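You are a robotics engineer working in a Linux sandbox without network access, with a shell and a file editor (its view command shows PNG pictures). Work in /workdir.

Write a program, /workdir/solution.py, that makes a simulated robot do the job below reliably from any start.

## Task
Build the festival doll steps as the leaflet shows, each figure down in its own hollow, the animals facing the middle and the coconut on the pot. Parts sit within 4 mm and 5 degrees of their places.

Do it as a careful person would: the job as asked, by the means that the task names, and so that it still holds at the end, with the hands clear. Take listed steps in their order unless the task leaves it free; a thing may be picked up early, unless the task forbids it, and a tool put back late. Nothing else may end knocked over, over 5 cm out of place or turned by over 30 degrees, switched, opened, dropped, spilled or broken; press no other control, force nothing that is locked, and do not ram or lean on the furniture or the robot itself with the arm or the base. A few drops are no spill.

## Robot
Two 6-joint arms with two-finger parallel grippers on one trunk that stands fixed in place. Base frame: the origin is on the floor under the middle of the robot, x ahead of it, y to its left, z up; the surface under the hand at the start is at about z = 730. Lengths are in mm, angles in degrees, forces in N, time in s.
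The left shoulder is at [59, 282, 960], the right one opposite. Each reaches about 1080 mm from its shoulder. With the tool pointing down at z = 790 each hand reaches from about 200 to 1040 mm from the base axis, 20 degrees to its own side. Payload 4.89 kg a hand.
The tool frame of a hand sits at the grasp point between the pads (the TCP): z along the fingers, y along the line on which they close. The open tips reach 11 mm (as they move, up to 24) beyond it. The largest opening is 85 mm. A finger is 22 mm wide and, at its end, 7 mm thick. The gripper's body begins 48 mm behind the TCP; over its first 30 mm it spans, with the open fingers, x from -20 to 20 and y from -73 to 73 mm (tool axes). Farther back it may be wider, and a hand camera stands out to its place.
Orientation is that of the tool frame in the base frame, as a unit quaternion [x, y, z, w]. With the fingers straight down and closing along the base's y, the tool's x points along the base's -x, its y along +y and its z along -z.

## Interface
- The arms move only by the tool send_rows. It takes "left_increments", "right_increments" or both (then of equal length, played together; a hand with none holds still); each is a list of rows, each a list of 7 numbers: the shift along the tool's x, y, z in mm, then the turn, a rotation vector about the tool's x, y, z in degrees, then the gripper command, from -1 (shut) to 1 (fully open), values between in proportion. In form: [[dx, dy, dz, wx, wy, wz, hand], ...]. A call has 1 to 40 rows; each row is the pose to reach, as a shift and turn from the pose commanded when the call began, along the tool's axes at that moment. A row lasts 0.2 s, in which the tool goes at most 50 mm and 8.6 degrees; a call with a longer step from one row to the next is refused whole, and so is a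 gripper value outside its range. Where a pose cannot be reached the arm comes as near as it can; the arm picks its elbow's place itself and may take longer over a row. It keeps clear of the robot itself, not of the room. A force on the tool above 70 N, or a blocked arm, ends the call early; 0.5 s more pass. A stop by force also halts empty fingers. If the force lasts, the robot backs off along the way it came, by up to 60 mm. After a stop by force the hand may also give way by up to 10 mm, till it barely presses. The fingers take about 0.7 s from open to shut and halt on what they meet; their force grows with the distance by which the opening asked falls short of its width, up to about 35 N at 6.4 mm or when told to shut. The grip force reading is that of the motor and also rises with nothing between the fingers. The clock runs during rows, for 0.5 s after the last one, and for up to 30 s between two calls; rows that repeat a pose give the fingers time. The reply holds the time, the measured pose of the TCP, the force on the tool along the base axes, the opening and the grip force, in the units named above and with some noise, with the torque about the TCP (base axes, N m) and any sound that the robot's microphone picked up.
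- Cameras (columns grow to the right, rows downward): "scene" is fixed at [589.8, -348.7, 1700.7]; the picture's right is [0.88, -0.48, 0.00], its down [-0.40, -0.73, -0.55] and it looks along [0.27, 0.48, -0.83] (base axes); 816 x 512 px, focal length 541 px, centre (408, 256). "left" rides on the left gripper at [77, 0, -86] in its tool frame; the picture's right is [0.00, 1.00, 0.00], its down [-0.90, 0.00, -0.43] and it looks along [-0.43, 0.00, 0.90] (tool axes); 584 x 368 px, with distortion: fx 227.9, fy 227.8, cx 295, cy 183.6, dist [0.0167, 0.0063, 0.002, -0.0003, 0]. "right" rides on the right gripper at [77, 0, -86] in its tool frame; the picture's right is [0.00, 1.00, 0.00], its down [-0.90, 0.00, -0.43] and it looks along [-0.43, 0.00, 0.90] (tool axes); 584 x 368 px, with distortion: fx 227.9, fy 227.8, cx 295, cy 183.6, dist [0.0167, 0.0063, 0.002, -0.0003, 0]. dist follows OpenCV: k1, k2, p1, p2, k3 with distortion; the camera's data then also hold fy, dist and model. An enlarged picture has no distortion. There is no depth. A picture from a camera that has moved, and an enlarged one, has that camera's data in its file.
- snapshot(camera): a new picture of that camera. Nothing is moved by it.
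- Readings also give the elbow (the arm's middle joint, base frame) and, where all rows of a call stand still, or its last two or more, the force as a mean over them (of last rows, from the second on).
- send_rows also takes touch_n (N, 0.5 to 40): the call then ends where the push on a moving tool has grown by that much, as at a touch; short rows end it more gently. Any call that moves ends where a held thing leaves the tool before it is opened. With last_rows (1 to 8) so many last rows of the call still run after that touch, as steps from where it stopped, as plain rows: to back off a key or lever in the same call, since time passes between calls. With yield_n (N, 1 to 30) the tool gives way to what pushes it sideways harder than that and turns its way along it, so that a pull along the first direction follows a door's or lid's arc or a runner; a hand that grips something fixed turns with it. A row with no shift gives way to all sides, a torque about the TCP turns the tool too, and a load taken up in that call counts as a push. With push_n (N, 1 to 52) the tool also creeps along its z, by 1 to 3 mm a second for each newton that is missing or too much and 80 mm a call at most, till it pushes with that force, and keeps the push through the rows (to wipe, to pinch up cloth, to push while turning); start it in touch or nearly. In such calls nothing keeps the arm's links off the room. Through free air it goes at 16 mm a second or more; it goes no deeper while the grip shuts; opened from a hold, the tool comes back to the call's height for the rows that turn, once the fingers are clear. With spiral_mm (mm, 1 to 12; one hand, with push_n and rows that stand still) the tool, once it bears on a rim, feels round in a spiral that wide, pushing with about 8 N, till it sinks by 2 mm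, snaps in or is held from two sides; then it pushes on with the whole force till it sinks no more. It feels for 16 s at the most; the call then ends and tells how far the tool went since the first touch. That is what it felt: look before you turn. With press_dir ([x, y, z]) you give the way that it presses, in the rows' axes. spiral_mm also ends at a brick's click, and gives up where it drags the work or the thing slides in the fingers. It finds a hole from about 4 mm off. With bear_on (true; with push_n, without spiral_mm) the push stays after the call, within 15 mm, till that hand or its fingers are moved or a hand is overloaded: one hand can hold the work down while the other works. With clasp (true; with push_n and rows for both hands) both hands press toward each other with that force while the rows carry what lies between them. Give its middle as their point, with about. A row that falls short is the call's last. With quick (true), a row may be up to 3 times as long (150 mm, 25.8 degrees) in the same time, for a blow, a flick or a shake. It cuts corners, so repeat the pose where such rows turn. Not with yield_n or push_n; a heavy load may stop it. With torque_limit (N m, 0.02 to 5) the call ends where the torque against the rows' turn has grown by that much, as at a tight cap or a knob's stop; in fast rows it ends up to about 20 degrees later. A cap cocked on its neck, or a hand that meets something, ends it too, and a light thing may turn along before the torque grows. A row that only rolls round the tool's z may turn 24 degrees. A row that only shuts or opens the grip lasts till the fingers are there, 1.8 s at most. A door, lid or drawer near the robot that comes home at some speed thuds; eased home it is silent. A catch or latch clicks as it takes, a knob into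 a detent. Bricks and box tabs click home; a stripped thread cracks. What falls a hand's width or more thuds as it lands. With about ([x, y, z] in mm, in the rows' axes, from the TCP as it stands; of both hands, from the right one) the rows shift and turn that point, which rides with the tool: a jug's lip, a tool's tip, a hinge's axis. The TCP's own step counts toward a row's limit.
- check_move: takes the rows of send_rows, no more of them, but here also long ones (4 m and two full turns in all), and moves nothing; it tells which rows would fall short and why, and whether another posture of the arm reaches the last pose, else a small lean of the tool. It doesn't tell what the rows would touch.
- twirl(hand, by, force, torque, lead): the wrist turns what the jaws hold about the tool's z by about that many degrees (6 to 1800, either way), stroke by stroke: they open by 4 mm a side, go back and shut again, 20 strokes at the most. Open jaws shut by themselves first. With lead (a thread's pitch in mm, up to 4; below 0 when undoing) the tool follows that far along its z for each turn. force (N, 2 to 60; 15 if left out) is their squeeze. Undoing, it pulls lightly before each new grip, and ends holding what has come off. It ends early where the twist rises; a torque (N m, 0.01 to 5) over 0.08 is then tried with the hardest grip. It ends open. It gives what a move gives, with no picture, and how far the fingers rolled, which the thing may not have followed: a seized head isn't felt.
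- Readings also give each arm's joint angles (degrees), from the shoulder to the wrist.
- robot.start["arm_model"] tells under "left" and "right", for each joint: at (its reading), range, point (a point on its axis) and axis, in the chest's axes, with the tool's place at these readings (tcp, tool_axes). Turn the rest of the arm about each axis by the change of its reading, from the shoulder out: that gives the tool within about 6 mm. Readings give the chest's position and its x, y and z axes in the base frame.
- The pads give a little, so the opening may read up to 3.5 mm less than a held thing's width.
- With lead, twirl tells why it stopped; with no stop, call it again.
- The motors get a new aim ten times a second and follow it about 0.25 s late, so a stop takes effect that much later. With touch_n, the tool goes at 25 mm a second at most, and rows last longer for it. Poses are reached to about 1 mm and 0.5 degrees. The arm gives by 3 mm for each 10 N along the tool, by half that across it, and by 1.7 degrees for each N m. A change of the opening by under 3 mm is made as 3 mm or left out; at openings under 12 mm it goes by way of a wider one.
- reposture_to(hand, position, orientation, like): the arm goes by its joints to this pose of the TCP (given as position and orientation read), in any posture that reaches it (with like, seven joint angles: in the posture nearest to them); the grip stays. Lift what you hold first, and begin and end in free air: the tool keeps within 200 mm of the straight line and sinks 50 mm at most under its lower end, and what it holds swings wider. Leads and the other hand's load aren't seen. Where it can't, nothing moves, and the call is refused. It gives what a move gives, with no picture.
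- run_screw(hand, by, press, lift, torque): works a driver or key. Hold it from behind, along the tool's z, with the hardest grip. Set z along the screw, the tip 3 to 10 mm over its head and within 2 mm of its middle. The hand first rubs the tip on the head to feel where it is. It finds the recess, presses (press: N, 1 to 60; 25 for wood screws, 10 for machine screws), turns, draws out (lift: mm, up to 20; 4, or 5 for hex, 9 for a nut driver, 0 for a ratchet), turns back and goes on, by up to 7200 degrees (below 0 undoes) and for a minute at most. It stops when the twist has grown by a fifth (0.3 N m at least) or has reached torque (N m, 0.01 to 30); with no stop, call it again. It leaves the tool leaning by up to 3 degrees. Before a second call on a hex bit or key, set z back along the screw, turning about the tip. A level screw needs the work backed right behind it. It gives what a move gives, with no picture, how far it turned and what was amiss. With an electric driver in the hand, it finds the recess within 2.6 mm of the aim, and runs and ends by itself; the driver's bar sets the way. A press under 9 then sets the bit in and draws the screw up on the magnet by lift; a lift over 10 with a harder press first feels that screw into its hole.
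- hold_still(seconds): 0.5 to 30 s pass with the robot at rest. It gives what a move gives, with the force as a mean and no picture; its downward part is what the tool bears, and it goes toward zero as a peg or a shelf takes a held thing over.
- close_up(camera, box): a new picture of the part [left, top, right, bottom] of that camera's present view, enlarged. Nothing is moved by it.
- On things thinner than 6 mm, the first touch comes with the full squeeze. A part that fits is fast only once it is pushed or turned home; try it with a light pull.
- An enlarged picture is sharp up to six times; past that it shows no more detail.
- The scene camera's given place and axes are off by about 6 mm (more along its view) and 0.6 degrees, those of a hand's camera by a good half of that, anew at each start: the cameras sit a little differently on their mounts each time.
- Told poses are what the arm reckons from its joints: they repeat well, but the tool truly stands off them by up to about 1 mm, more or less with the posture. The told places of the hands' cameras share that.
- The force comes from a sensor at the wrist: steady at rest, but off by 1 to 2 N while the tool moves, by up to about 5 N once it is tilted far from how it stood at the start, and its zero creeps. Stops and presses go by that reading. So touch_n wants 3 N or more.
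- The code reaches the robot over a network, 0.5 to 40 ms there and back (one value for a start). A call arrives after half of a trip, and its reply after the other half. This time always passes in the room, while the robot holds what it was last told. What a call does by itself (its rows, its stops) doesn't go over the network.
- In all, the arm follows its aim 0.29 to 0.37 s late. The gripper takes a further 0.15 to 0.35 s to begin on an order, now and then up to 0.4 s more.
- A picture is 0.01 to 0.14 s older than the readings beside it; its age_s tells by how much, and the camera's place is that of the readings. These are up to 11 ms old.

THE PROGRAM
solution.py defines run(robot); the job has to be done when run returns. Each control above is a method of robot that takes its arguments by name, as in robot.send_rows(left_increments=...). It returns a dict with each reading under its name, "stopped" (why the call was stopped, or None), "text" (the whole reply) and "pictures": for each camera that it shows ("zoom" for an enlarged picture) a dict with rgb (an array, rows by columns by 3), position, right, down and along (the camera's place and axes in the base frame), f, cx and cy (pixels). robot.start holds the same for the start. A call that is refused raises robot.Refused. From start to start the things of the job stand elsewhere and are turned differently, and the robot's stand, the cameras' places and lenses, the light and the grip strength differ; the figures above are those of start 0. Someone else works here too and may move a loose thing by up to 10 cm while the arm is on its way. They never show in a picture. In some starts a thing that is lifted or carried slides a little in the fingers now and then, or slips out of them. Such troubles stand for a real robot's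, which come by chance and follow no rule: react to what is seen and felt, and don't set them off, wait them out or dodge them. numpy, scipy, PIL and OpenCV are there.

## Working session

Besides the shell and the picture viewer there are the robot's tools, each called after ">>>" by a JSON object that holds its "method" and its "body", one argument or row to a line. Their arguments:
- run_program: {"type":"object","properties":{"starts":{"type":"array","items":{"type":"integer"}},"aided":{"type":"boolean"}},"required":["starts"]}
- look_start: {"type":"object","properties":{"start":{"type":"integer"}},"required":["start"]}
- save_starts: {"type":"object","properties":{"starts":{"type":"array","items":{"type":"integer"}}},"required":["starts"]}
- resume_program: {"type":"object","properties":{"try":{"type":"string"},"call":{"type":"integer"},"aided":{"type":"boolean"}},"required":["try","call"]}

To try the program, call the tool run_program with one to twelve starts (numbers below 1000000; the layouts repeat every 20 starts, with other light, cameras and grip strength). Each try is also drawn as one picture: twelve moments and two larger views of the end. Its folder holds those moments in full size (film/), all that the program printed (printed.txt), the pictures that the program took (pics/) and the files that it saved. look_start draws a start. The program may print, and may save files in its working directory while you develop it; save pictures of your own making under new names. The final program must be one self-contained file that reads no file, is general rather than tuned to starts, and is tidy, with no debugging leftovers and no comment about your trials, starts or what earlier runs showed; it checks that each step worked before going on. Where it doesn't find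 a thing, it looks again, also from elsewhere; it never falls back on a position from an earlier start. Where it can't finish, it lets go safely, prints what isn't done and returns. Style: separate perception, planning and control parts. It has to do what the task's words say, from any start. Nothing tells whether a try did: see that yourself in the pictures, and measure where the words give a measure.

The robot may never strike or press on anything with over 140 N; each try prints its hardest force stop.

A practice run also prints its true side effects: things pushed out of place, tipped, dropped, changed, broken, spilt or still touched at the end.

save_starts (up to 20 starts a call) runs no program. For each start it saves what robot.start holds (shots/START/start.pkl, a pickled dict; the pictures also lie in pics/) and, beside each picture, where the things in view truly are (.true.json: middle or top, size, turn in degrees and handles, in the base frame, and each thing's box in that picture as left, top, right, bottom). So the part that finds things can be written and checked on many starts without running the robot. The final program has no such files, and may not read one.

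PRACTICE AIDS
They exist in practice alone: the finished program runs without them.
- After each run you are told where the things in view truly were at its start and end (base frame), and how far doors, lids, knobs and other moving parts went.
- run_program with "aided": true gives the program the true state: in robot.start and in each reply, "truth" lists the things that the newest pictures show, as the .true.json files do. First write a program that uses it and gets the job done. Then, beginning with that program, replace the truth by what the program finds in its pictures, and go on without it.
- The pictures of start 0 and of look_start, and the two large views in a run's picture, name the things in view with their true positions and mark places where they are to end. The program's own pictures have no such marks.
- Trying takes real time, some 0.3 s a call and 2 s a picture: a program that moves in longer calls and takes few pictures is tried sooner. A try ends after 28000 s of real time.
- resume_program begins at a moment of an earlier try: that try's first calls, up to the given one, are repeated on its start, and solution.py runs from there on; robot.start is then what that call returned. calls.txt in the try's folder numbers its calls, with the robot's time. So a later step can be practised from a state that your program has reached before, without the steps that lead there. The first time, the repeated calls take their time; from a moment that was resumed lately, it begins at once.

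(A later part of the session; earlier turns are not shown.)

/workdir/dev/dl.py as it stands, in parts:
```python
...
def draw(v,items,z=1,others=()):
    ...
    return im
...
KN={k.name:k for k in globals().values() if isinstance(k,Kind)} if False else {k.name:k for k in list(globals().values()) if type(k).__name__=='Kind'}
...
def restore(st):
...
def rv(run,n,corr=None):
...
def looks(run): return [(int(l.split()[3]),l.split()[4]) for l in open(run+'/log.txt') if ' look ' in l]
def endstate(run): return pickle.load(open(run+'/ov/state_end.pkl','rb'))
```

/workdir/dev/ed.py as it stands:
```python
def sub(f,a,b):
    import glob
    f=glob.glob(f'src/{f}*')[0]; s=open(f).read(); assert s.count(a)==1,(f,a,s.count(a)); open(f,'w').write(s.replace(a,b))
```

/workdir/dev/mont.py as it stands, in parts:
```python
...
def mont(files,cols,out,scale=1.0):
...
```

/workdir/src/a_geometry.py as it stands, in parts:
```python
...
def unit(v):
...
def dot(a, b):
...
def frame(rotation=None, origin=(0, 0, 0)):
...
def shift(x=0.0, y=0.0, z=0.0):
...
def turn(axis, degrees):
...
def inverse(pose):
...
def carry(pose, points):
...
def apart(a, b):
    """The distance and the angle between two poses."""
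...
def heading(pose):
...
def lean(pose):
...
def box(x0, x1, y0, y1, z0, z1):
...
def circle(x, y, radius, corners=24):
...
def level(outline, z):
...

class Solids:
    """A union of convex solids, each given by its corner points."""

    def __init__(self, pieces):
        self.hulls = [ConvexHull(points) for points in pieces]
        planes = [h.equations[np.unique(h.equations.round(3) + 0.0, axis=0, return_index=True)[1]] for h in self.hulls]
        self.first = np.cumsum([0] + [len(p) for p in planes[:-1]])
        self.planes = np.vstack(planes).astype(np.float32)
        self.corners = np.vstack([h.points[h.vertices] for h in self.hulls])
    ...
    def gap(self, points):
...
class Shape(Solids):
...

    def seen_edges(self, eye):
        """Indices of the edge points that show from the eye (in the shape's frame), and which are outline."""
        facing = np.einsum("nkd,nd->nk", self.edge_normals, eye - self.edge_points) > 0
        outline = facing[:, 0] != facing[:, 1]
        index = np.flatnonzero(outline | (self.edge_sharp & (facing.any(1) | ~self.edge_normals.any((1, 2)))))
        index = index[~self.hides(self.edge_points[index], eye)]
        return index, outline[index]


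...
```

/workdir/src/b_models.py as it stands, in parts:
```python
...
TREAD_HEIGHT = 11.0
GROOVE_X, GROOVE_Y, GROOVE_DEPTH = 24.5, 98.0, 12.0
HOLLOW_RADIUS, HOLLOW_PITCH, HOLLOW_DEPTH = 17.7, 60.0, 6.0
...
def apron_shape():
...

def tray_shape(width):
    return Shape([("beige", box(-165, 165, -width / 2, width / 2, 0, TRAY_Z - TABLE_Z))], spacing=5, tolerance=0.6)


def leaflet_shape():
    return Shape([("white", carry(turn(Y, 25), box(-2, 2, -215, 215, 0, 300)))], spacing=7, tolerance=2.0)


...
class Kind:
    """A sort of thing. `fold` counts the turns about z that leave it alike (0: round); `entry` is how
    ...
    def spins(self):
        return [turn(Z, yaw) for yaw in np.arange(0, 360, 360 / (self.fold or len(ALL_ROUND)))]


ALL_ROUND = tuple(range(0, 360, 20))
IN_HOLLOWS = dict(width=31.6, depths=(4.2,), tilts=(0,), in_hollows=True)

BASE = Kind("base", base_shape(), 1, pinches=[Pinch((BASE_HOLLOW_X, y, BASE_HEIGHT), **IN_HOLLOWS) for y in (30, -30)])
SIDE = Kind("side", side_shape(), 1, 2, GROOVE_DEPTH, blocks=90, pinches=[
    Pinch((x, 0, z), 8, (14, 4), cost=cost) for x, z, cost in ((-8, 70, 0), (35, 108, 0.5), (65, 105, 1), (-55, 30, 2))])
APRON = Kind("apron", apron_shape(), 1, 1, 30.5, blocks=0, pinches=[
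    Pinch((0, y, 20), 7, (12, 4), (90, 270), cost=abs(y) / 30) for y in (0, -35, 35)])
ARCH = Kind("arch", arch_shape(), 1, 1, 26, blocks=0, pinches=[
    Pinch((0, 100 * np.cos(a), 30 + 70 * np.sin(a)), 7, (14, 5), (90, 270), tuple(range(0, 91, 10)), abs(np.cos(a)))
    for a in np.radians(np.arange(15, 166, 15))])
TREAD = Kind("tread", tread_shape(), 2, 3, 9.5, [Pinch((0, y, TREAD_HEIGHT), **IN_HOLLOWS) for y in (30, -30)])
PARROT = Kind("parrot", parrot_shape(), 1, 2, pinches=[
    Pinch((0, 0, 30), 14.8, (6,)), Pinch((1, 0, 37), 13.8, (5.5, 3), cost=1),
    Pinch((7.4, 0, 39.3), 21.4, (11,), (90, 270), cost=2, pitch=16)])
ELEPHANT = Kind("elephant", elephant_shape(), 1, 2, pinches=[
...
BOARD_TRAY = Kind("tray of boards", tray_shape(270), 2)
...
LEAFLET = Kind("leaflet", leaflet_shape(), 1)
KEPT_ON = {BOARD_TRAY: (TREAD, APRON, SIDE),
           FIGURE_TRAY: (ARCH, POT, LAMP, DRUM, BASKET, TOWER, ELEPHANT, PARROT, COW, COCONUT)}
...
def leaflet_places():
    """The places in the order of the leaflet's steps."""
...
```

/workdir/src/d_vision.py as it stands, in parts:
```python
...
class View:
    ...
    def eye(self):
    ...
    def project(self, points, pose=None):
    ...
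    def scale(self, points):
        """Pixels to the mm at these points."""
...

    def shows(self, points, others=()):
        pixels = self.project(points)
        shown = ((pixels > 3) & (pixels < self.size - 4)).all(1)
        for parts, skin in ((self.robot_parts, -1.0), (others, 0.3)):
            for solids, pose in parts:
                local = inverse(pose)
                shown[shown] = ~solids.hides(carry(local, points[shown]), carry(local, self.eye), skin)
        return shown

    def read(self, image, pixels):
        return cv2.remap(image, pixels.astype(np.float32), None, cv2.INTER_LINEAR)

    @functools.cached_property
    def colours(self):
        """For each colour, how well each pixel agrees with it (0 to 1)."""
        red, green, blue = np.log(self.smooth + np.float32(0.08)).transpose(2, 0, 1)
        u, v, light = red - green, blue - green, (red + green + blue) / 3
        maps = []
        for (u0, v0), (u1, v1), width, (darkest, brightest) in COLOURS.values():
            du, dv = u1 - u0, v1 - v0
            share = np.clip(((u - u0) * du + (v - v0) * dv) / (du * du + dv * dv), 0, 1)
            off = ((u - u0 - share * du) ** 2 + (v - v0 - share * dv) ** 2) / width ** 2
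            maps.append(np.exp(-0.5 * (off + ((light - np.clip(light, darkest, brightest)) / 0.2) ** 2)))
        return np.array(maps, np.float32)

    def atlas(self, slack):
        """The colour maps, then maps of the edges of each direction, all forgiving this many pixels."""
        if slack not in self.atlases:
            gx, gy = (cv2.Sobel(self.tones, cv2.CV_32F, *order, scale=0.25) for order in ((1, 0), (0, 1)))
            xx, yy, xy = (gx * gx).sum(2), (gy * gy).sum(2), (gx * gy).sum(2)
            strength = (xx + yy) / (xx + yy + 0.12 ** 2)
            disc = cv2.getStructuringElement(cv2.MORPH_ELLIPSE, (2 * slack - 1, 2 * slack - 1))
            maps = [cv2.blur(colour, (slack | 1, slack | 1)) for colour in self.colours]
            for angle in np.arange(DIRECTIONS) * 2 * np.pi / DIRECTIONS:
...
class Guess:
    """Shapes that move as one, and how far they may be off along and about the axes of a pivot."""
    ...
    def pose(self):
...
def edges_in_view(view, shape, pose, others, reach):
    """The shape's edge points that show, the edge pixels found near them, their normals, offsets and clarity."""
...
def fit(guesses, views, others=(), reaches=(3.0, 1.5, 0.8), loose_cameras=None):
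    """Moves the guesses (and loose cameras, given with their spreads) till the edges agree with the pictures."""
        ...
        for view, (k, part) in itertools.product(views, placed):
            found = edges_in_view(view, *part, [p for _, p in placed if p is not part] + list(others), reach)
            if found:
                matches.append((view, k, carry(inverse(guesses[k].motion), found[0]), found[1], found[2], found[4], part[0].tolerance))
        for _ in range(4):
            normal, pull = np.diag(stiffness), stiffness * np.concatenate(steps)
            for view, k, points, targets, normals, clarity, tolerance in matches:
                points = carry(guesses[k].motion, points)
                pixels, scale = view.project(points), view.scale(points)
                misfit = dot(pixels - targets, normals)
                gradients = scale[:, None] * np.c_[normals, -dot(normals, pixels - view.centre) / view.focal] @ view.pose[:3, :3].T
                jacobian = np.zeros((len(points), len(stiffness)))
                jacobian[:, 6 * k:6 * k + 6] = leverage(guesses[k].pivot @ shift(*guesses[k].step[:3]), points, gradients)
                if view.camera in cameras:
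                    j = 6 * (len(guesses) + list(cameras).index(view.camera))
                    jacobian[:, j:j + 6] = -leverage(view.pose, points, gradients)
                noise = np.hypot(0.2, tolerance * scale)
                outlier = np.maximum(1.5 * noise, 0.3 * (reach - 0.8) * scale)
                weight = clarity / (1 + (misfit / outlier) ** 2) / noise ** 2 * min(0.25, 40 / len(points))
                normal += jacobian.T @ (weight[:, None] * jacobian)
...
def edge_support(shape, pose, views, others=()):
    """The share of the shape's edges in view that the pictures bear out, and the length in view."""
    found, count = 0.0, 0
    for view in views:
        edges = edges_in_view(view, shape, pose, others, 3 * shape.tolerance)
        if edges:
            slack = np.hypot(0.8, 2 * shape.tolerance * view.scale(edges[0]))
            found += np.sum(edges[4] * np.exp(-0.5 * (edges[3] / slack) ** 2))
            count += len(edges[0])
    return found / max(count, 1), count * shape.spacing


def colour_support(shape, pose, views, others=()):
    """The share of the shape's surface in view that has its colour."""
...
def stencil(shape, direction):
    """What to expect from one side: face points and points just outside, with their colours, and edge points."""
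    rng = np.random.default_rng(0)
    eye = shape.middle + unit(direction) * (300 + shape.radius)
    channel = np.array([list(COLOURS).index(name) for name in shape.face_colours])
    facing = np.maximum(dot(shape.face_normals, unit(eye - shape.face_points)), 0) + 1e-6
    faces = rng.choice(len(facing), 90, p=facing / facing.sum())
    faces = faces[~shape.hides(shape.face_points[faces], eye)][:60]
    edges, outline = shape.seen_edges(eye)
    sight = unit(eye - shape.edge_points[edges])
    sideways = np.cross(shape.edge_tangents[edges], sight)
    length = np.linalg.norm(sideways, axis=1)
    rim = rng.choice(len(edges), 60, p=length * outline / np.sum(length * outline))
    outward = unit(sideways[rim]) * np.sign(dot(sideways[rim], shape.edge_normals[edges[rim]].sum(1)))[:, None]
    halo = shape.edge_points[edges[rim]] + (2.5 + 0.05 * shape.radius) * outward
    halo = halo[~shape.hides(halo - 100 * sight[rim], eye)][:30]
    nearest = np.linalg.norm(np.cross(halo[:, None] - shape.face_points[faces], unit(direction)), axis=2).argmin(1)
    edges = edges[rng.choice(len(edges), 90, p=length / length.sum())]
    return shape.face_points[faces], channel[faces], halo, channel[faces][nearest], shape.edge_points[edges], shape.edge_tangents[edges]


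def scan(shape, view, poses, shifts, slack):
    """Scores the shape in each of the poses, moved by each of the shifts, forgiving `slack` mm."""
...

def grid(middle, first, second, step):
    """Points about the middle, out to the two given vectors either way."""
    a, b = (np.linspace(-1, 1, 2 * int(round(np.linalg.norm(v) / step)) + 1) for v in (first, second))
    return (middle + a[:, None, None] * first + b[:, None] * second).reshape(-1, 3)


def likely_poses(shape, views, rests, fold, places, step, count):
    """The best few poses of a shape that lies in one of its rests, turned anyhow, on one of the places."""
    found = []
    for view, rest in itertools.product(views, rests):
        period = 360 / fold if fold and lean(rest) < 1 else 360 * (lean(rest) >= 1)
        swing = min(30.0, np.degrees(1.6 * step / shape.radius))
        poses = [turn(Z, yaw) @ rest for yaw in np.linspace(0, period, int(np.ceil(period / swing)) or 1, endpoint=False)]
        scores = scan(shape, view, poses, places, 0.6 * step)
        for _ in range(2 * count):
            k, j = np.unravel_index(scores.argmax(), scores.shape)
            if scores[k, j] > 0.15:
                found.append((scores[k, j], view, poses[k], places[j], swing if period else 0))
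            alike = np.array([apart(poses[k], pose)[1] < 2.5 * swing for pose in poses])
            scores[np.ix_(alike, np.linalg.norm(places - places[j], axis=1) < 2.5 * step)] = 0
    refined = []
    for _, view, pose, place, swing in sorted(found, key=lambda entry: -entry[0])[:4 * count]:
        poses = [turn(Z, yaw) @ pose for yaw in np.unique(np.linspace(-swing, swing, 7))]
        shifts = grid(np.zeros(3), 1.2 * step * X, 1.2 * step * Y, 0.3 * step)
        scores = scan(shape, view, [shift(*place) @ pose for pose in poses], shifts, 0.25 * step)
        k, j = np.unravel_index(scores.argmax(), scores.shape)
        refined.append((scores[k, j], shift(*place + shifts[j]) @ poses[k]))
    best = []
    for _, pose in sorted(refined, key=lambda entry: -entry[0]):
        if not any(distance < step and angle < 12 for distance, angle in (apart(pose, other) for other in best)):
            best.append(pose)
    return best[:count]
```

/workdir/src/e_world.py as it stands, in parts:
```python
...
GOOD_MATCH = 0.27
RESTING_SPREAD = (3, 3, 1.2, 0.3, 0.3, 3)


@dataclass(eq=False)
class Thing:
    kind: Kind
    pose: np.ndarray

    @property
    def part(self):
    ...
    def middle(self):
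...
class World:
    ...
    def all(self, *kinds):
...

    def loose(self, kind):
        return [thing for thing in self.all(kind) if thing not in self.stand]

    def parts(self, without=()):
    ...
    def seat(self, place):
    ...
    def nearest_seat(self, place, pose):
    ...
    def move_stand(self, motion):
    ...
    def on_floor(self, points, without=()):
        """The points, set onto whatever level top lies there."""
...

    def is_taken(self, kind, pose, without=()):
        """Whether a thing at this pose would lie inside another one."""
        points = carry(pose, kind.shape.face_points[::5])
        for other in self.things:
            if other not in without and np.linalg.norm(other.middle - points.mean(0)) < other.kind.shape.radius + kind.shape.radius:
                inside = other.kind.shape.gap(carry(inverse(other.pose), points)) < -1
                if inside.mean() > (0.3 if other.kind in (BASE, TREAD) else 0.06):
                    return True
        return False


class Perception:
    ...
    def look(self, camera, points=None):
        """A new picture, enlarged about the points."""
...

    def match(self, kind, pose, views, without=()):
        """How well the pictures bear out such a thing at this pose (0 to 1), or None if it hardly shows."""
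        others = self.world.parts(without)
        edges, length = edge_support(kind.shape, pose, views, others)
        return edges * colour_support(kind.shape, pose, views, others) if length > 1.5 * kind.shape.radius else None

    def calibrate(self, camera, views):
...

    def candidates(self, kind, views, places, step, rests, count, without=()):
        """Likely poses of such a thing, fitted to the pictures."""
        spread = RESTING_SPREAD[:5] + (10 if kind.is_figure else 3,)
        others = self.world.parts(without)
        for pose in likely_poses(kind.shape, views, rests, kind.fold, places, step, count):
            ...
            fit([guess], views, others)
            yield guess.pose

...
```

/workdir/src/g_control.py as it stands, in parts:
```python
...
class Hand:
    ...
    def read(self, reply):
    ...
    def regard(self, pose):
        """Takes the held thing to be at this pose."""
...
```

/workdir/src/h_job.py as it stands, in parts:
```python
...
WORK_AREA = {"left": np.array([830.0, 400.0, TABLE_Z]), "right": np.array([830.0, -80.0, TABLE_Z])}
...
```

View /workdir/view/a.png

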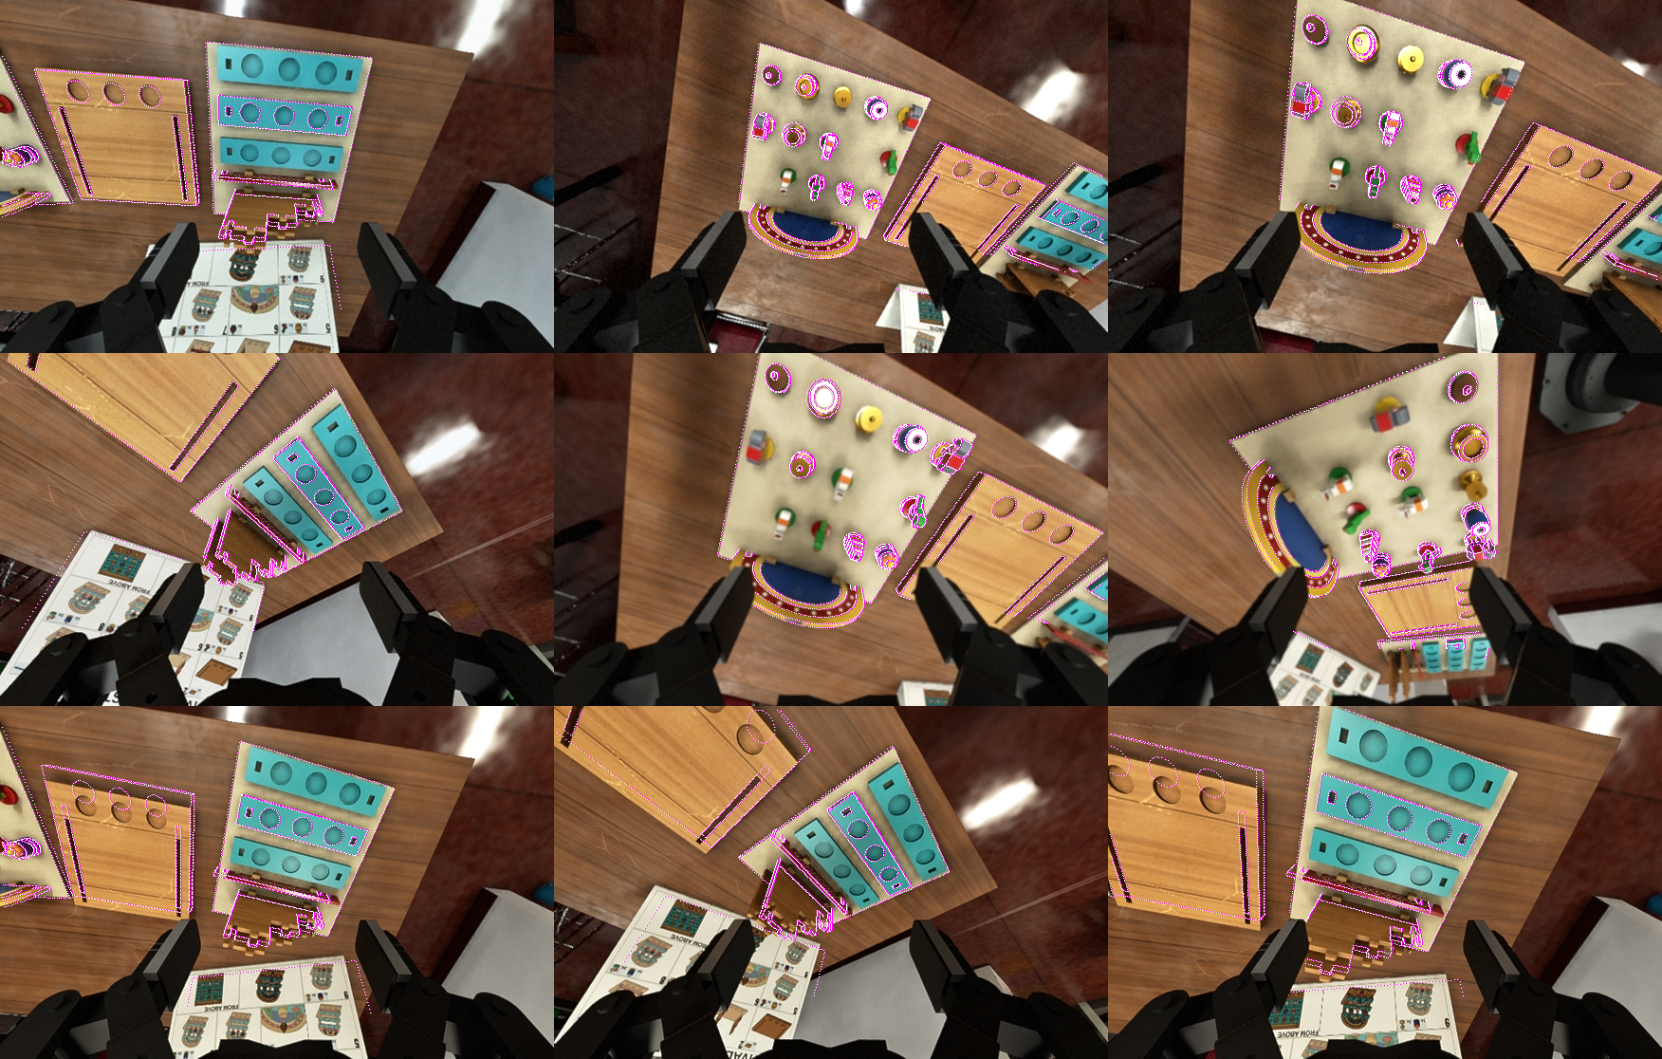

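```bash
cd /workdir; cat > dev/t19.py <<'E'
exec(open('dev/dl.py').read())
from scipy.optimize import least_squares
ims=[]
for r,ns in(('runs/011_start0',(7,6,8)),('runs/011_start5',(8,7,6)),('runs/011_start9',(9,6,7))):
    b=restore(endstate(r))
    for n in ns[:1]: v=rv(r,n); im=draw(v,[b.world.all(LEAFLET)[0].part]); ims.append(im)
    
mont(ims,2,'view/a.png',1)
E
python3 dev/t19.py
```

```text
(no output)
```

View /workdir/view/a.png

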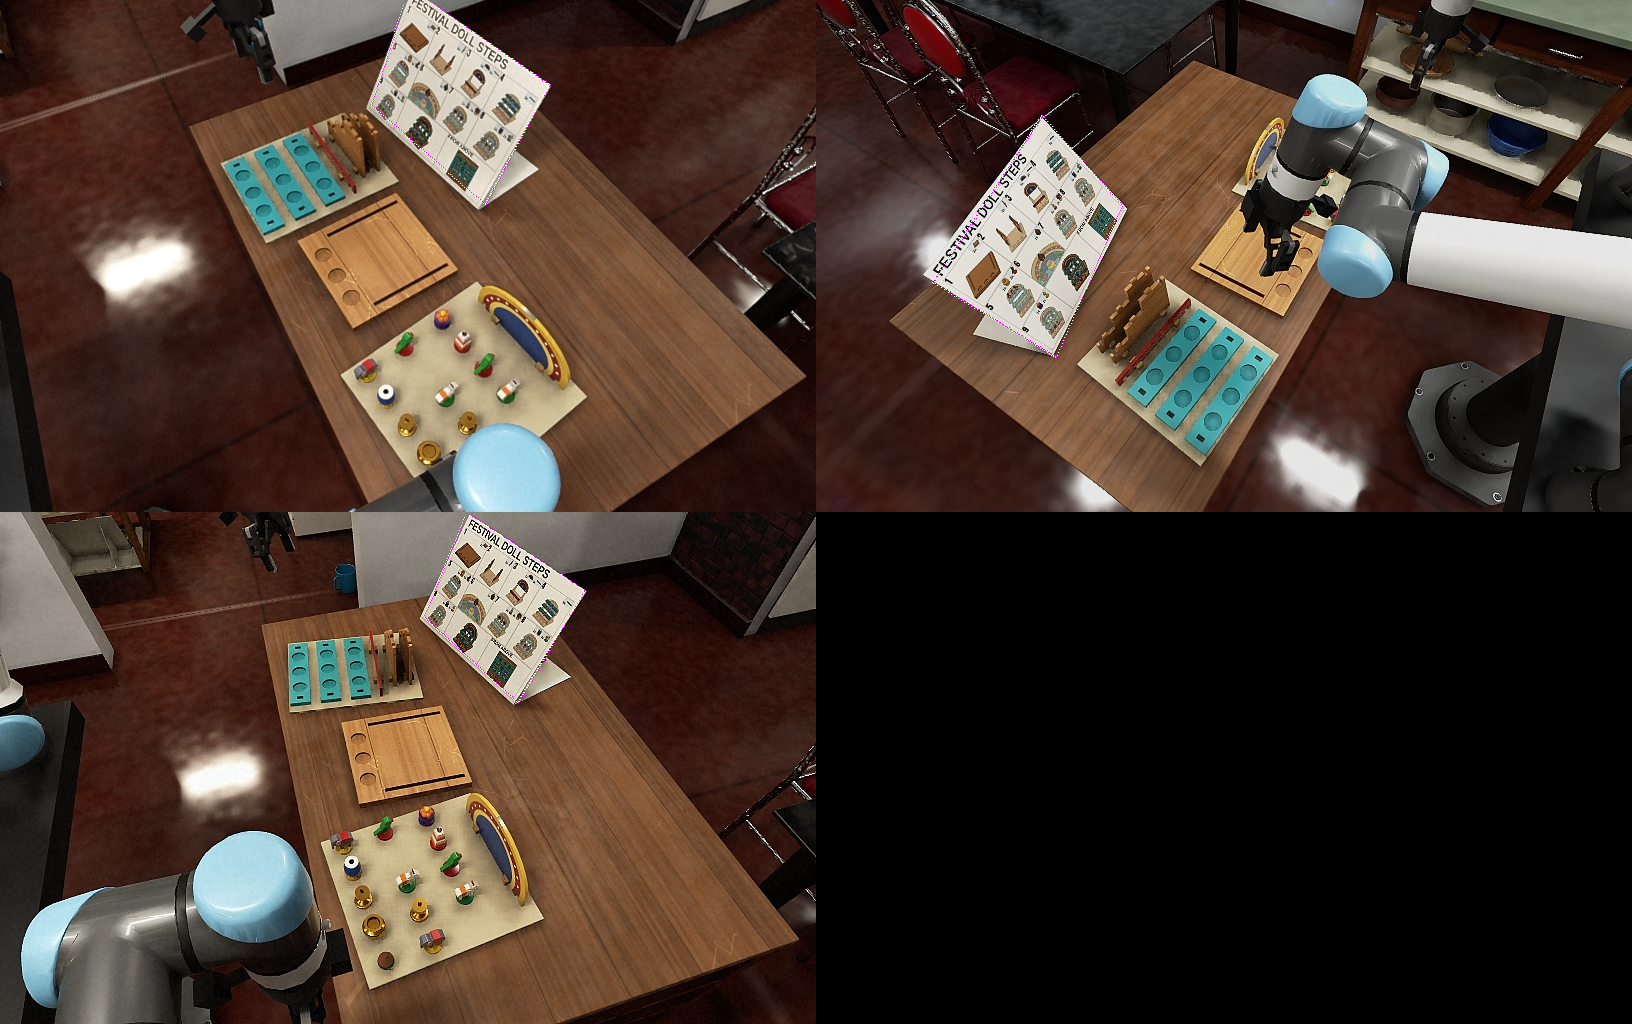

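```bash
cd /workdir; cat > dev/t19.py <<'E'
exec(open('dev/dl.py').read())
from scipy.optimize import least_squares
C={('runs/011_start0',7):[(367,110),(482,208),(551,85),None],('runs/011_start5',8):[(240,357),(311,207),(227,116),(107,273)],('runs/011_start9',9):[(420,107),(515,191),(586,78),(466,2)]}
V=[rv(*k) for k in C]
def f(x):
    w,h,l=x[:3]; P=carry(turn(Y,l),[(0,w/2,0),(0,-w/2,0),(0,-w/2,h),(0,w/2,h)]); o=[]
    for k,(v,c) in enumerate(zip(V,C.values())):
        u=v.project(carry(shift(*x[3+3*k:5+3*k],730)@turn(Z,x[5+3*k]),P)); o+=[u[i]-c[i] for i in range(4) if c[i]]
    return np.ravel(o)
s=least_squares(f,[430,300,25]+[1100,480,15]*3); print(s.x,np.abs(s.fun).max())
E
python3 dev/t19.py
```

```text
[ 425.76  306.37   28.97 1067.05  453.76   11.39 1103.49  473.87   17.64 1114.07  532.04   16.96] 1.9399140204359355
```

```bash
cd /workdir; python3 - <<'E'
exec(open('dev/ed.py').read())
sub('b','GROOVE_DEPTH = 24.5, 98.0, 12.0','GROOVE_DEPTH = 24.5, 98.0, 13.0')
sub('b','carry(turn(Y, 25), box(-2, 2, -215, 215, 0, 300))','carry(turn(Y, 29), box(0, 2, -213, 213, 0, 306))')
sub('b','''

def tray_shape''','''
def tray_shape''')
# rests
sub('a','''    def seen_edges(self, eye):''','''    @functools.cached_property
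    def rests(self):
        """The poses in which the shape can lie on a level top, the steadiest first."""
        points = grid(self.middle, *np.diag(self.high - self.middle)[:2], self.radius / 16)
        points = np.vstack([points + (z - self.middle[2]) * Z for z in np.linspace(self.low[2], self.high[2], 22)[1:-1]])
        faces = ConvexHull(self.corners).equations
        normals, heights = faces[:, :3], -faces @ np.r_[points[self.gap(points) < 0].mean(0), 1]
        poses = []
        for k in np.argsort(heights):
            if heights[k] < heights[normals @ normals[k] > 0.92].min() + 1e-6 and all(pose[2, :3] @ normals[k] > -0.92 for pose in poses):
                poses.append(frame(Rotation.align_vectors([-Z], [normals[k]])[0].as_matrix(), -faces[k, 3] * Z))
        return poses

    def seen_edges(self, eye):''')
s=open('src/d_vision.py').read(); i=s.index('def grid('); j=s.index('def likely_poses'); g=s[i:j]; open('src/d_vision.py','w').write(s[:i]+s[j:])
sub('a','class Solids:',g+'class Solids:')
sub('d','''    """The share of the shape's edges in view that the pictures bear out, and the length in view."""
    found, count = 0.0, 0
    for view in views:
        edges = edges_in_view(view, shape, pose, others, 3 * shape.tolerance)
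        if edges:
            slack = np.hypot(0.8, 2 * shape.tolerance * view.scale(edges[0]))
            found += np.sum(edges[4] * np.exp(-0.5 * (edges[3] / slack) ** 2))
            count += len(edges[0])
    return found / max(count, 1), count * shape.spacing
''','''    """The share of the shape's edges that the pictures bear out, along its worst axis, and the length in view."""
    found, total, count = np.zeros(3), np.full(3, 1e-6), 0
    for view in views:
        edges = edges_in_view(view, shape, pose, others, 3 * shape.tolerance)
        if edges:
            points, _, normals, offsets, clarity = edges
            slack = np.hypot(0.8, 2 * shape.tolerance * view.scale(points))
            weights = (unit(view.gradients(points, normals)) @ pose[:3, :3]) ** 2 + 0.02
            found += (clarity * np.exp(-0.5 * (offsets / slack) ** 2)) @ weights
            total += weights.sum(0)
            count += len(points)
    return (found / total).min(), count * shape.spacing
''')
sub('d','''    def shows(self''','''    def gradients(self, points, normals):
        """How fast the points' pixels move along the normals as the points shift."""
        inward = -dot(normals, self.project(points) - self.centre) / self.focal
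        return self.scale(points)[:, None] * np.c_[normals, inward] @ self.pose[:3, :3].T

    def shows(self''')
sub('d','''                pixels, scale = view.project(points), view.scale(points)
                misfit = dot(pixels - targets, normals)
                gradients = scale[:, None] * np.c_[normals, -dot(normals, pixels - view.centre) / view.focal] @ view.pose[:3, :3].T
''','''                misfit, scale, gradients = dot(view.project(points) - targets, normals), view.scale(points), view.gradients(points, normals)
''')
sub('d','''    edges = edges[rng.choice(len(edges), 90, p=length / length.sum())]
''','''    telling = length[:, None] * (unit(sideways) ** 2 + 0.02)
    edges = edges[np.searchsorted(np.cumsum((telling / telling.sum(0)).mean(1)), (np.arange(90) + 0.5) / 90)]
''')
sub('e','''        points = carry(pose, kind.shape.face_points[::5])
''','''        points = carry(pose, (kind.shape.face_points - 2 * kind.shape.face_normals)[::5])
''')
E
cat > dev/t19.py <<'E'
exec(open('dev/dl.py').read())
for k in KN.values():
    if k.pinches: t=time.time(); print(k.name,[(-T[2,:3]).round(2).tolist() for T in k.shape.rests][:14],len(k.shape.rests),round(time.time()-t,2))
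E
python3 dev/t19.py
```

```text
base [[-0.0, -0.0, -1.0], [0.0, -0.0, 1.0], [0.0, 1.0, -0.0], [-0.0, -1.0, -0.0], [1.0, -0.0, -0.0], [-1.0, -0.0, -0.0]] 6 0.01
side [[-0.0, -1.0, -0.0], [0.0, 1.0, -0.0], [-0.0, -0.83, 0.55], [0.0, 0.83, 0.55], [-0.0, -0.0, -1.0], [-0.61, -0.0, 0.79], [1.0, -0.0, -0.0], [0.0, -0.0, 1.0], [-1.0, -0.0, -0.0]] 9 0.01
apron [] 0 0.0
arch [] 0 0.0
tread [[0.0, -0.0, 1.0], [-0.0, -0.0, -1.0], [-1.0, -0.0, -0.0], [1.0, -0.0, -0.0], [-0.0, -1.0, -0.0], [0.0, 1.0, -0.0]] 6 0.0
parrot [[-0.13, 0.96, 0.24], [-0.13, -0.96, 0.24], [-0.83, -0.0, 0.56], [-0.0, -0.0, -1.0], [0.77, 0.1, -0.63], [-1.0, -0.0, -0.0], [0.93, -0.0, 0.37], [0.65, -0.0, 0.76]] 8 0.02
elephant [[-0.01, -0.98, 0.18], [-0.01, 0.98, 0.18], [-0.99, -0.0, -0.11], [-0.09, -0.0, 1.0], [-0.75, -0.0, 0.66], [1.0, -0.0, 0.01], [-0.0, -0.0, -1.0]] 7 0.02
cow [[-0.05, -0.96, 0.27], [-0.05, 0.96, 0.27], [-0.99, -0.0, -0.13], [-0.0, -0.0, -1.0], [0.98, -0.0, -0.2], [-0.65, -0.0, 0.76], [-0.94, -0.0, 0.35], [0.77, -0.1, -0.63], [0.84, -0.0, 0.54], [0.0, -0.0, 1.0]] 10 0.02
tower [[0.0, 0.97, 0.22], [-0.0, -0.97, 0.22], [0.97, -0.0, 0.22], [-0.97, -0.0, 0.22], [-0.0, -0.0, -1.0], [0.77, -0.1, -0.63], [-0.62, -0.47, -0.63], [-0.62, 0.47, -0.63], [0.47, 0.62, -0.63], [0.1, -0.77, -0.63], [-0.3, 0.72, -0.63], [-0.77, 0.1, -0.63], [0.1, 0.77, -0.63], [0.72, 0.3, -0.63]] 21 0.02
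drum [[-0.79, 0.61, 0.02], [-0.79, -0.61, 0.02], [0.13, -0.99, 0.02], [-0.13, 0.99, 0.02], [0.79, -0.61, 0.02], [0.79, 0.61, 0.02], [0.99, 0.13, 0.02], [-0.99, -0.13, 0.02], [-0.38, -0.92, 0.02], [0.38, 0.92, 0.02], [-0.0, -0.0, -1.0], [0.0, -0.0, 1.0], [-0.1, -0.77, -0.63], [0.77, -0.1, -0.63]] 22 0.03
pot [[-0.0, -0.0, -1.0], [0.0, -0.0, 1.0], [0.99, 0.13, -0.0], [-0.99, -0.13, -0.0], [-0.38, -0.92, -0.0], [0.38, -0.92, -0.0], [0.61, 0.79, -0.0], [-0.61, 0.79, -0.0], [-0.79, -0.61, 0.0], [-0.13, 0.99, -0.0], [-0.92, 0.38, 0.0], [0.92, -0.38, 0.0], [0.77, -0.1, -0.63], [-0.72, 0.3, -0.63]] 23 0.05
lamp [[-0.79, -0.61, 0.11], [0.38, -0.92, 0.11], [0.79, 0.61, 0.11], [-0.13, -0.99, 0.11], [0.99, -0.13, 0.11], [-0.92, 0.38, 0.11], [0.79, -0.61, 0.11], [0.38, 0.92, 0.11], [-0.61, 0.79, 0.11], [-0.13, 0.99, 0.11], [-0.99, -0.13, 0.11], [-0.0, -0.0, -1.0], [0.09, 0.7, 0.7], [-0.43, -0.56, 0.7]] 30 0.03
basket [[0.79, 0.61, 0.02], [0.99, -0.13, 0.02], [-0.38, -0.92, 0.02], [0.38, -0.92, 0.02], [-0.92, -0.38, 0.02], [0.79, -0.61, 0.02], [0.38, 0.92, 0.02], [-0.38, 0.92, 0.02], [-0.92, 0.38, 0.02], [-0.0, -0.0, -1.0], [-0.88, 0.12, 0.46], [-0.54, 0.7, 0.46], [-0.34, -0.82, 0.46], [0.88, -0.12, 0.46]] 28 0.08
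coconut [[0.8, 0.11, 0.58], [-0.49, -0.64, 0.58], [-0.64, 0.49, 0.58], [-0.8, 0.11, 0.58], [0.49, -0.64, 0.58], [-0.11, -0.8, 0.58], [0.11, 0.8, 0.58], [0.64, 0.49, 0.58], [-0.0, -0.0, -1.0], [-0.84, 0.11, -0.54], [0.67, 0.51, -0.54], [0.84, 0.11, -0.54], [-0.67, -0.51, -0.54], [0.78, -0.32, -0.54]] 20 0.03src/a_geometry.py:227: RuntimeWarning: Mean of empty slice.
  normals, heights = faces[:, :3], -faces @ np.r_[points[self.gap(points) < 0].mean(0), 1]
numpy/_core/_methods.py:136: RuntimeWarning: invalid value encountered in divide
  ret = um.true_divide(
```

```bash
cd /workdir; python3 - <<'E'
exec(open('dev/ed.py').read())
s=open('src/a_geometry.py').read(); i=s.index('    @functools.cached_property\n    def rests'); j=s.index('    def seen_edges'); open('src/a_geometry.py','w').write(s[:i]+s[j:])
sub('b','''len(ALL_ROUND)))]
''','''len(ALL_ROUND)))]

    @functools.cached_property
    def rests(self):
        """The likely poses of such a thing after a fall onto a level top, upright first."""
        hulls, corners = self.shape.hulls, self.shape.corners
        centre = np.average([hull.points[hull.vertices].mean(0) for hull in hulls], axis=0, weights=[hull.volume for hull in hulls])
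        faces = ConvexHull(corners).equations
        heights = -faces @ np.r_[centre, 1]
        tipped = unit(level(circle(0, 0, 0.12, 12), 1))
        poses = [np.eye(4)]
        for face, height in sorted(zip(faces, heights), key=lambda entry: entry[1]):
            pose = frame(Rotation.align_vectors([-Z], [face[:3]])[0].as_matrix(), -face[3] * Z)
            steady = ((centre - corners) @ pose[:3, :3].T @ tipped.T).max(0).min() > height - 0.1
            if steady and all((other @ spin)[2, :3] @ pose[2, :3] < 0.95 for other in poses for spin in self.spins):
                poses.append(pose)
        return poses[:6 if self.is_figure else 3]
''')
sub('b','APRON = Kind("apron", apron_shape(), 1, 1,','APRON = Kind("apron", apron_shape(), 2, 1,')

s=open('src/e_world.py').read(); i=s.index('    def candidates('); 
s=s[:i]+'''    def candidates(self, kind, views, area, fallen):
        """Likely poses of such a thing in an area, fitted to the pictures."""
        step = 5 if kind.is_figure else 9
        places = grid(*area, step)
        if kind.pinches and kind is not BASE:
            places = self.world.on_floor(places, self.world.loose(TREAD))
        spread = FALLEN_SPREAD if fallen else RESTING_SPREAD[:5] + (10 if kind.is_figure else 3,)
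        for pose in likely_poses(kind.shape, views, kind.rests if fallen else [np.eye(4)], kind.fold, places, step, kind.count + 3 + 4 * fallen):
            guess = Guess([(kind.shape, pose)], shift(*carry(pose, kind.shape.middle)), spread)
            fit([guess], views, self.world.parts(), (5, 3, 2, 1.2, 0.8) if fallen else (3, 1.5, 0.8))
            yield guess.pose

    def discover(self, kinds, views, area, fallen=False):
        """Adds the missing things of these kinds that show in an area, the clearest first."""
        world = self.world
        options = [Thing(kind, pose) for kind in world.missing(kinds) for pose in self.candidates(kind, views, area, fallen)]
        for bar in (1.7 * GOOD_MATCH, 1.3 * GOOD_MATCH, GOOD_MATCH):
            options = [thing for thing in options if world.missing([thing.kind]) and not world.is_taken(thing)]
            scores = {thing: self.match(thing, views) or 0 for thing in options}
            for thing in sorted(options, key=scores.get, reverse=True):
                if scores[thing] > bar and world.missing([thing.kind]) and not world.is_taken(thing):
                    world.things.append(thing)

    def locate(self, thing, views):
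        """Corrects the pose of a thing that should be about where it was; tells whether it is there."""
        spread = FALLEN_SPREAD if lean(thing.pose) > 4 else RESTING_SPREAD[:5] + (6 if thing.kind.is_figure else 2,)
        guess = Guess([thing.part], shift(*thing.middle), spread)
        fit([guess], views, self.world.parts([thing]), (4, 2.5, 1.5, 0.8))
        if (self.match(thing, views, guess.pose) or 0) < GOOD_MATCH:
            return False
        thing.pose = guess.pose
        return True

    def gone(self, views):
        """The things that should show in the pictures and do not."""
        held = [hand.load for hand in self.hands.values()]
        things = [thing for thing in self.world.things if thing.kind.pinches and thing not in held]
        return [thing for thing in things if (score := self.match(thing, views)) is not None and score < GOOD_MATCH / 2
                and not self.locate(thing, views)]

    def stand_guess(self, place):
        """The parts of the stand that tell where a place is."""
        things = [thing for thing in self.world.stand if thing is not place.thing
                  and (not thing.kind.is_figure or place.bearer and thing is place.bearer.thing)]
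        return things, Guess([thing.part for thing in things], shift(*self.world.seat(place)[:3, 3]), (3, 3, 1.5, 0.3, 0.3, 1))

    def find_in_hand(self, hand, views):
        """The pose of the held thing, which may have slid and turned between the pads."""
        thing, pads = hand.load, hand.pose @ shift(0, 0, 12)
        poses = [pads @ turn(Y, angle) @ inverse(pads) @ thing.pose for angle in np.arange(-8, 9) * np.degrees(2.5 / thing.kind.shape.radius)]
        shifts = grid(np.zeros(3), 12 * pads[:3, 0], 12 * pads[:3, 2], 1.5)
        scores = sum(scan(thing.kind.shape, view, poses, shifts, 1.2) for view in views)
        starts = [thing.pose]
        for _ in range(3):
            k, j = np.unravel_index(scores.argmax(), scores.shape)
            starts.append(shift(*shifts[j]) @ poses[k])
            scores[max(k - 2, 0):k + 3, np.linalg.norm(shifts - shifts[j], axis=1) < 4] = 0
        guesses = [Guess([(thing.kind.shape, pose)], pads, held_spread(thing.kind)) for pose in starts]
        for guess in guesses:
            fit([guess], views, self.world.parts([thing]))
        ratings = np.array([self.match(thing, views, guess.pose) or 0 for guess in guesses]) * (1.1, 1, 1, 1)
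        return starts[ratings.argmax()]

    def measure(self, hand, place, views):
        """Corrects the poses of the held thing and of the stand; tells whether the pictures bear out each."""
        thing = hand.load
        things, stand = self.stand_guess(place)
        held = Guess([(thing.kind.shape, self.find_in_hand(hand, views))], hand.pose @ shift(0, 0, 12), held_spread(thing.kind))
        loose = {view.camera: (1.5, 1.5, 1.5, 0.25, 0.25, 0.25) for view in views if view.camera != hand.name}
        fit([held, stand], views, self.world.parts(things + [thing]), (4, 2.5, 1.5, 0.8, 0.8), loose)
        self.world.move_stand(stand.motion)
        hand.regard(held.pose)
        bearer = place.bearer.thing if place.bearer else self.world.base
        return [(score := self.match(part, views)) is None or score > GOOD_MATCH for part in (thing, bearer)]

    def is_seated(self, place, views):
        """Measures a thing on its place and tells whether it sits as it should."""
        thing = place.thing
        things, stand = self.stand_guess(place)
        guess = Guess([thing.part], thing.pose, (2, 2, 0.8, 0.5, 0.5, 3))
        fit([guess, stand], views, self.world.parts(things + [thing]))
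        self.world.move_stand(stand.motion)
        thing.pose = guess.pose
        return self.world.fits(place, thing) and (self.match(thing, views) or 0) > GOOD_MATCH
'''
open('src/e_world.py','w').write(s)
sub('e','''    def match(self, kind, pose, views, without=()):
        """How well the pictures bear out such a thing at this pose (0 to 1), or None if it hardly shows."""
        others = self.world.parts(without)
        edges, length = edge_support(kind.shape, pose, views, others)
        return edges * colour_support(kind.shape, pose, views, others) if length > 1.5 * kind.shape.radius else None
''','''    def look_over(self, camera, area, tiles):
        """Enlarged pictures of an area, so many along each of its sides."""
        middle, first, second = area
        centres = (2 * np.arange(tiles) + 1) / tiles - 1
        first, second, reach = np.array(first), np.array(second), 1 / tiles + 25 / np.linalg.norm(first)
        return [self.look(camera, middle + box(a - reach, a + reach, b - reach, b + reach, -1, 1) @ np.array([first, second, 25 * Z]))
                for a in centres for b in centres]

    def match(self, thing, views, pose=None):
        """How well the pictures bear out a thing (0 to 1), or None if it hardly shows."""
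        shape, pose, others = thing.kind.shape, thing.pose if pose is None else pose, self.world.parts([thing])
        edges, length = edge_support(shape, pose, views, others)
        colours = colour_support(shape, pose, views, others)
        return None if length < 2 * shape.radius else edges * (np.sqrt(colours) if thing.kind in KEPT_ON else colours)
''')
sub('e','''RESTING_SPREAD = (3, 3, 1.2, 0.3, 0.3, 3)
''','''RESTING_SPREAD = (3, 3, 1.2, 0.3, 0.3, 3)
FALLEN_SPREAD = (4, 4, 3, 8, 8, 8)


def held_spread(kind):
    """How far a held thing may be off along and about the tool's axes."""
    rocking = 2.5 if kind.is_figure else 0.4
    return 3, 0.5, 2, rocking, 4, rocking
''')
sub('e','''    def is_taken(self, kind, pose, without=()):
        """Whether a thing at this pose would lie inside another one."""
        points = carry(pose, (kind.shape.face_points - 2 * kind.shape.face_normals)[::5])
        for other in self.things:
            if other not in without and np.linalg.norm(other.middle - points.mean(0)) < other.kind.shape.radius + kind.shape.radius:
''','''    def fits(self, place, thing):
        distance, angle = apart(self.nearest_seat(place, thing.pose), thing.pose)
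        return distance < 3 and (angle if thing.kind.fold else lean(thing.pose)) < 4

    def is_taken(self, thing):
        """Whether a thing would lie inside a known one."""
        shape = thing.kind.shape
        points = carry(thing.pose, (shape.face_points - 2 * shape.face_normals)[::5])
        for other in self.things:
            if np.linalg.norm(other.middle - thing.middle) < other.kind.shape.radius + shape.radius:
''')
sub('e','''    def loose(self, kind):''','''    def missing(self, kinds):
        return [kind for kind in kinds if len(self.all(kind)) < kind.count]

    def loose(self, kind):''')
sub('e',"(0.3 if other.kind in (BASE, TREAD) else 0.06)","(0.35 if thing.kind.is_figure and other.kind in (BASE, TREAD) else 0.15)")
E
cat > dev/t19.py <<'E'
exec(open('dev/dl.py').read())
for k in KN.values():
    if k.pinches: print(k.name,[(-T[2,:3]).round(2).tolist() for T in k.rests][1:])
for s in(0,5,9,2):
    r=f'runs/011_start{s}'; L=looks(r); st=endstate(r); b=restore(st); W,E=b.world,b.eyes
    sc=[n for n,c in L if c=='scene'][0]
    W.things=[Thing(BASE,rv(r,sc).state['things'][0][1])]; W.places=leaflet_places()
    vs=[rv(r,6)]; t0=time.time()
    A=(WORK_AREA['left']+120*Y,130*X,150*Y); E.discover([BOARD_TRAY],vs,A); out=[(t.kind.name,t.pose,E.match(t,vs)) for t in W.things[1:]]
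    vs=[rv(r,sc)]; E.discover([LEAFLET],vs,(A[0]+300*X,130*X,250*Y)); out+=[(t.kind.name,t.pose,E.match(t,vs)) for t in W.things[2:]]
    vs=[rv(r,sc+1),rv(r,sc+2)]; tr=W.things[1]; E.discover(KEPT_ON[BOARD_TRAY],vs,(tr.middle,175*tr.pose[:3,0],155*tr.pose[:3,1])); out+=[(t.kind.name,t.pose,E.match(t,vs)) for t in W.things[3:]]
    print(s,' | '.join(f'{n[:5]} {T[0,3]:.0f} {T[1,3]:.0f} {heading(T):.0f} m{m:.2f}' for n,T,m in out),round(time.time()-t0))
E
python3 dev/t19.py
```

```text
base [[0.0, -0.0, 1.0], [-0.0, -1.0, -0.0]]
side [[-0.0, -1.0, -0.0], [0.0, 1.0, -0.0]]
apron [[1.0, -0.0, -0.0], [0.0, -0.0, 1.0]]
arch [[1.0, -0.0, -0.0], [-1.0, 0.0, -0.0]]
tread [[0.0, -0.0, 1.0], [1.0, -0.0, -0.0]]
parrot [[-0.37, 0.89, 0.25], [-0.37, -0.89, 0.25], [-0.05, 0.97, 0.23], [-0.05, -0.97, 0.23], [0.38, 0.91, 0.14]]
elephant [[-0.01, -0.98, 0.18], [-0.01, 0.98, 0.18], [-0.09, -0.0, 1.0], [-0.99, -0.0, -0.11], [-0.91, -0.38, -0.17]]
cow [[-0.05, -0.96, 0.27], [-0.05, 0.96, 0.27], [-0.99, -0.0, -0.13], [-0.91, -0.38, -0.17], [-0.91, 0.38, -0.17]]
tower [[0.0, 0.97, 0.22], [0.37, -0.91, 0.18], [0.37, 0.91, 0.18]]
drum [[-0.79, -0.61, 0.02], [0.0, -0.0, 1.0]]
pot [[0.0, -0.0, 1.0], [0.99, 0.13, -0.0], [0.88, -0.37, 0.29]]
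lamp [[-0.61, -0.79, 0.11]]
basket [[-0.92, -0.38, 0.02], [-0.61, -0.79, 0.02], [0.0, -0.0, 1.0]]
coconut [[0.8, 0.11, 0.58], [-0.98, 0.13, 0.16], [-0.32, 0.78, -0.54], [0.0, -0.0, 1.0]]
0 tray  810 523 2 m0.43 | leafl 1064 458 11 m0.64 | tread 748 520 2 m0.89 | tread 822 523 2 m0.87 | tread 674 518 -178 m0.71 | side 912 527 -88 m0.61 | apron 873 525 2 m0.60 | side 949 528 -88 m0.62 10
5 tray  808 547 176 m0.43 | leafl 1105 476 18 m0.71 | tread 746 551 176 m0.89 | tread 820 546 -4 m0.85 | tread 672 555 -4 m0.73 | side 909 540 -94 m0.64 | side 947 537 -94 m0.67 | apron 871 542 176 m0.57 8
9 tray  817 543 172 m0.39 | leafl 1112 533 16 m0.66 | tread 755 552 -8 m0.74 | tread 829 542 -8 m0.72 | side 917 529 -98 m0.69 | tread 682 562 172 m0.63 | side 955 524 -98 m0.63 | apron 879 535 -8 m0.51 8
2 tray  805 536 -180 m0.48 | leafl 1111 523 19 m0.59 | tread 817 537 0 m0.84 | tread 743 537 -180 m0.84 | tread 669 536 -180 m0.73 | side 907 537 -90 m0.63 | side 945 537 -90 m0.63 | apron 868 537 -180 m0.56 8
```

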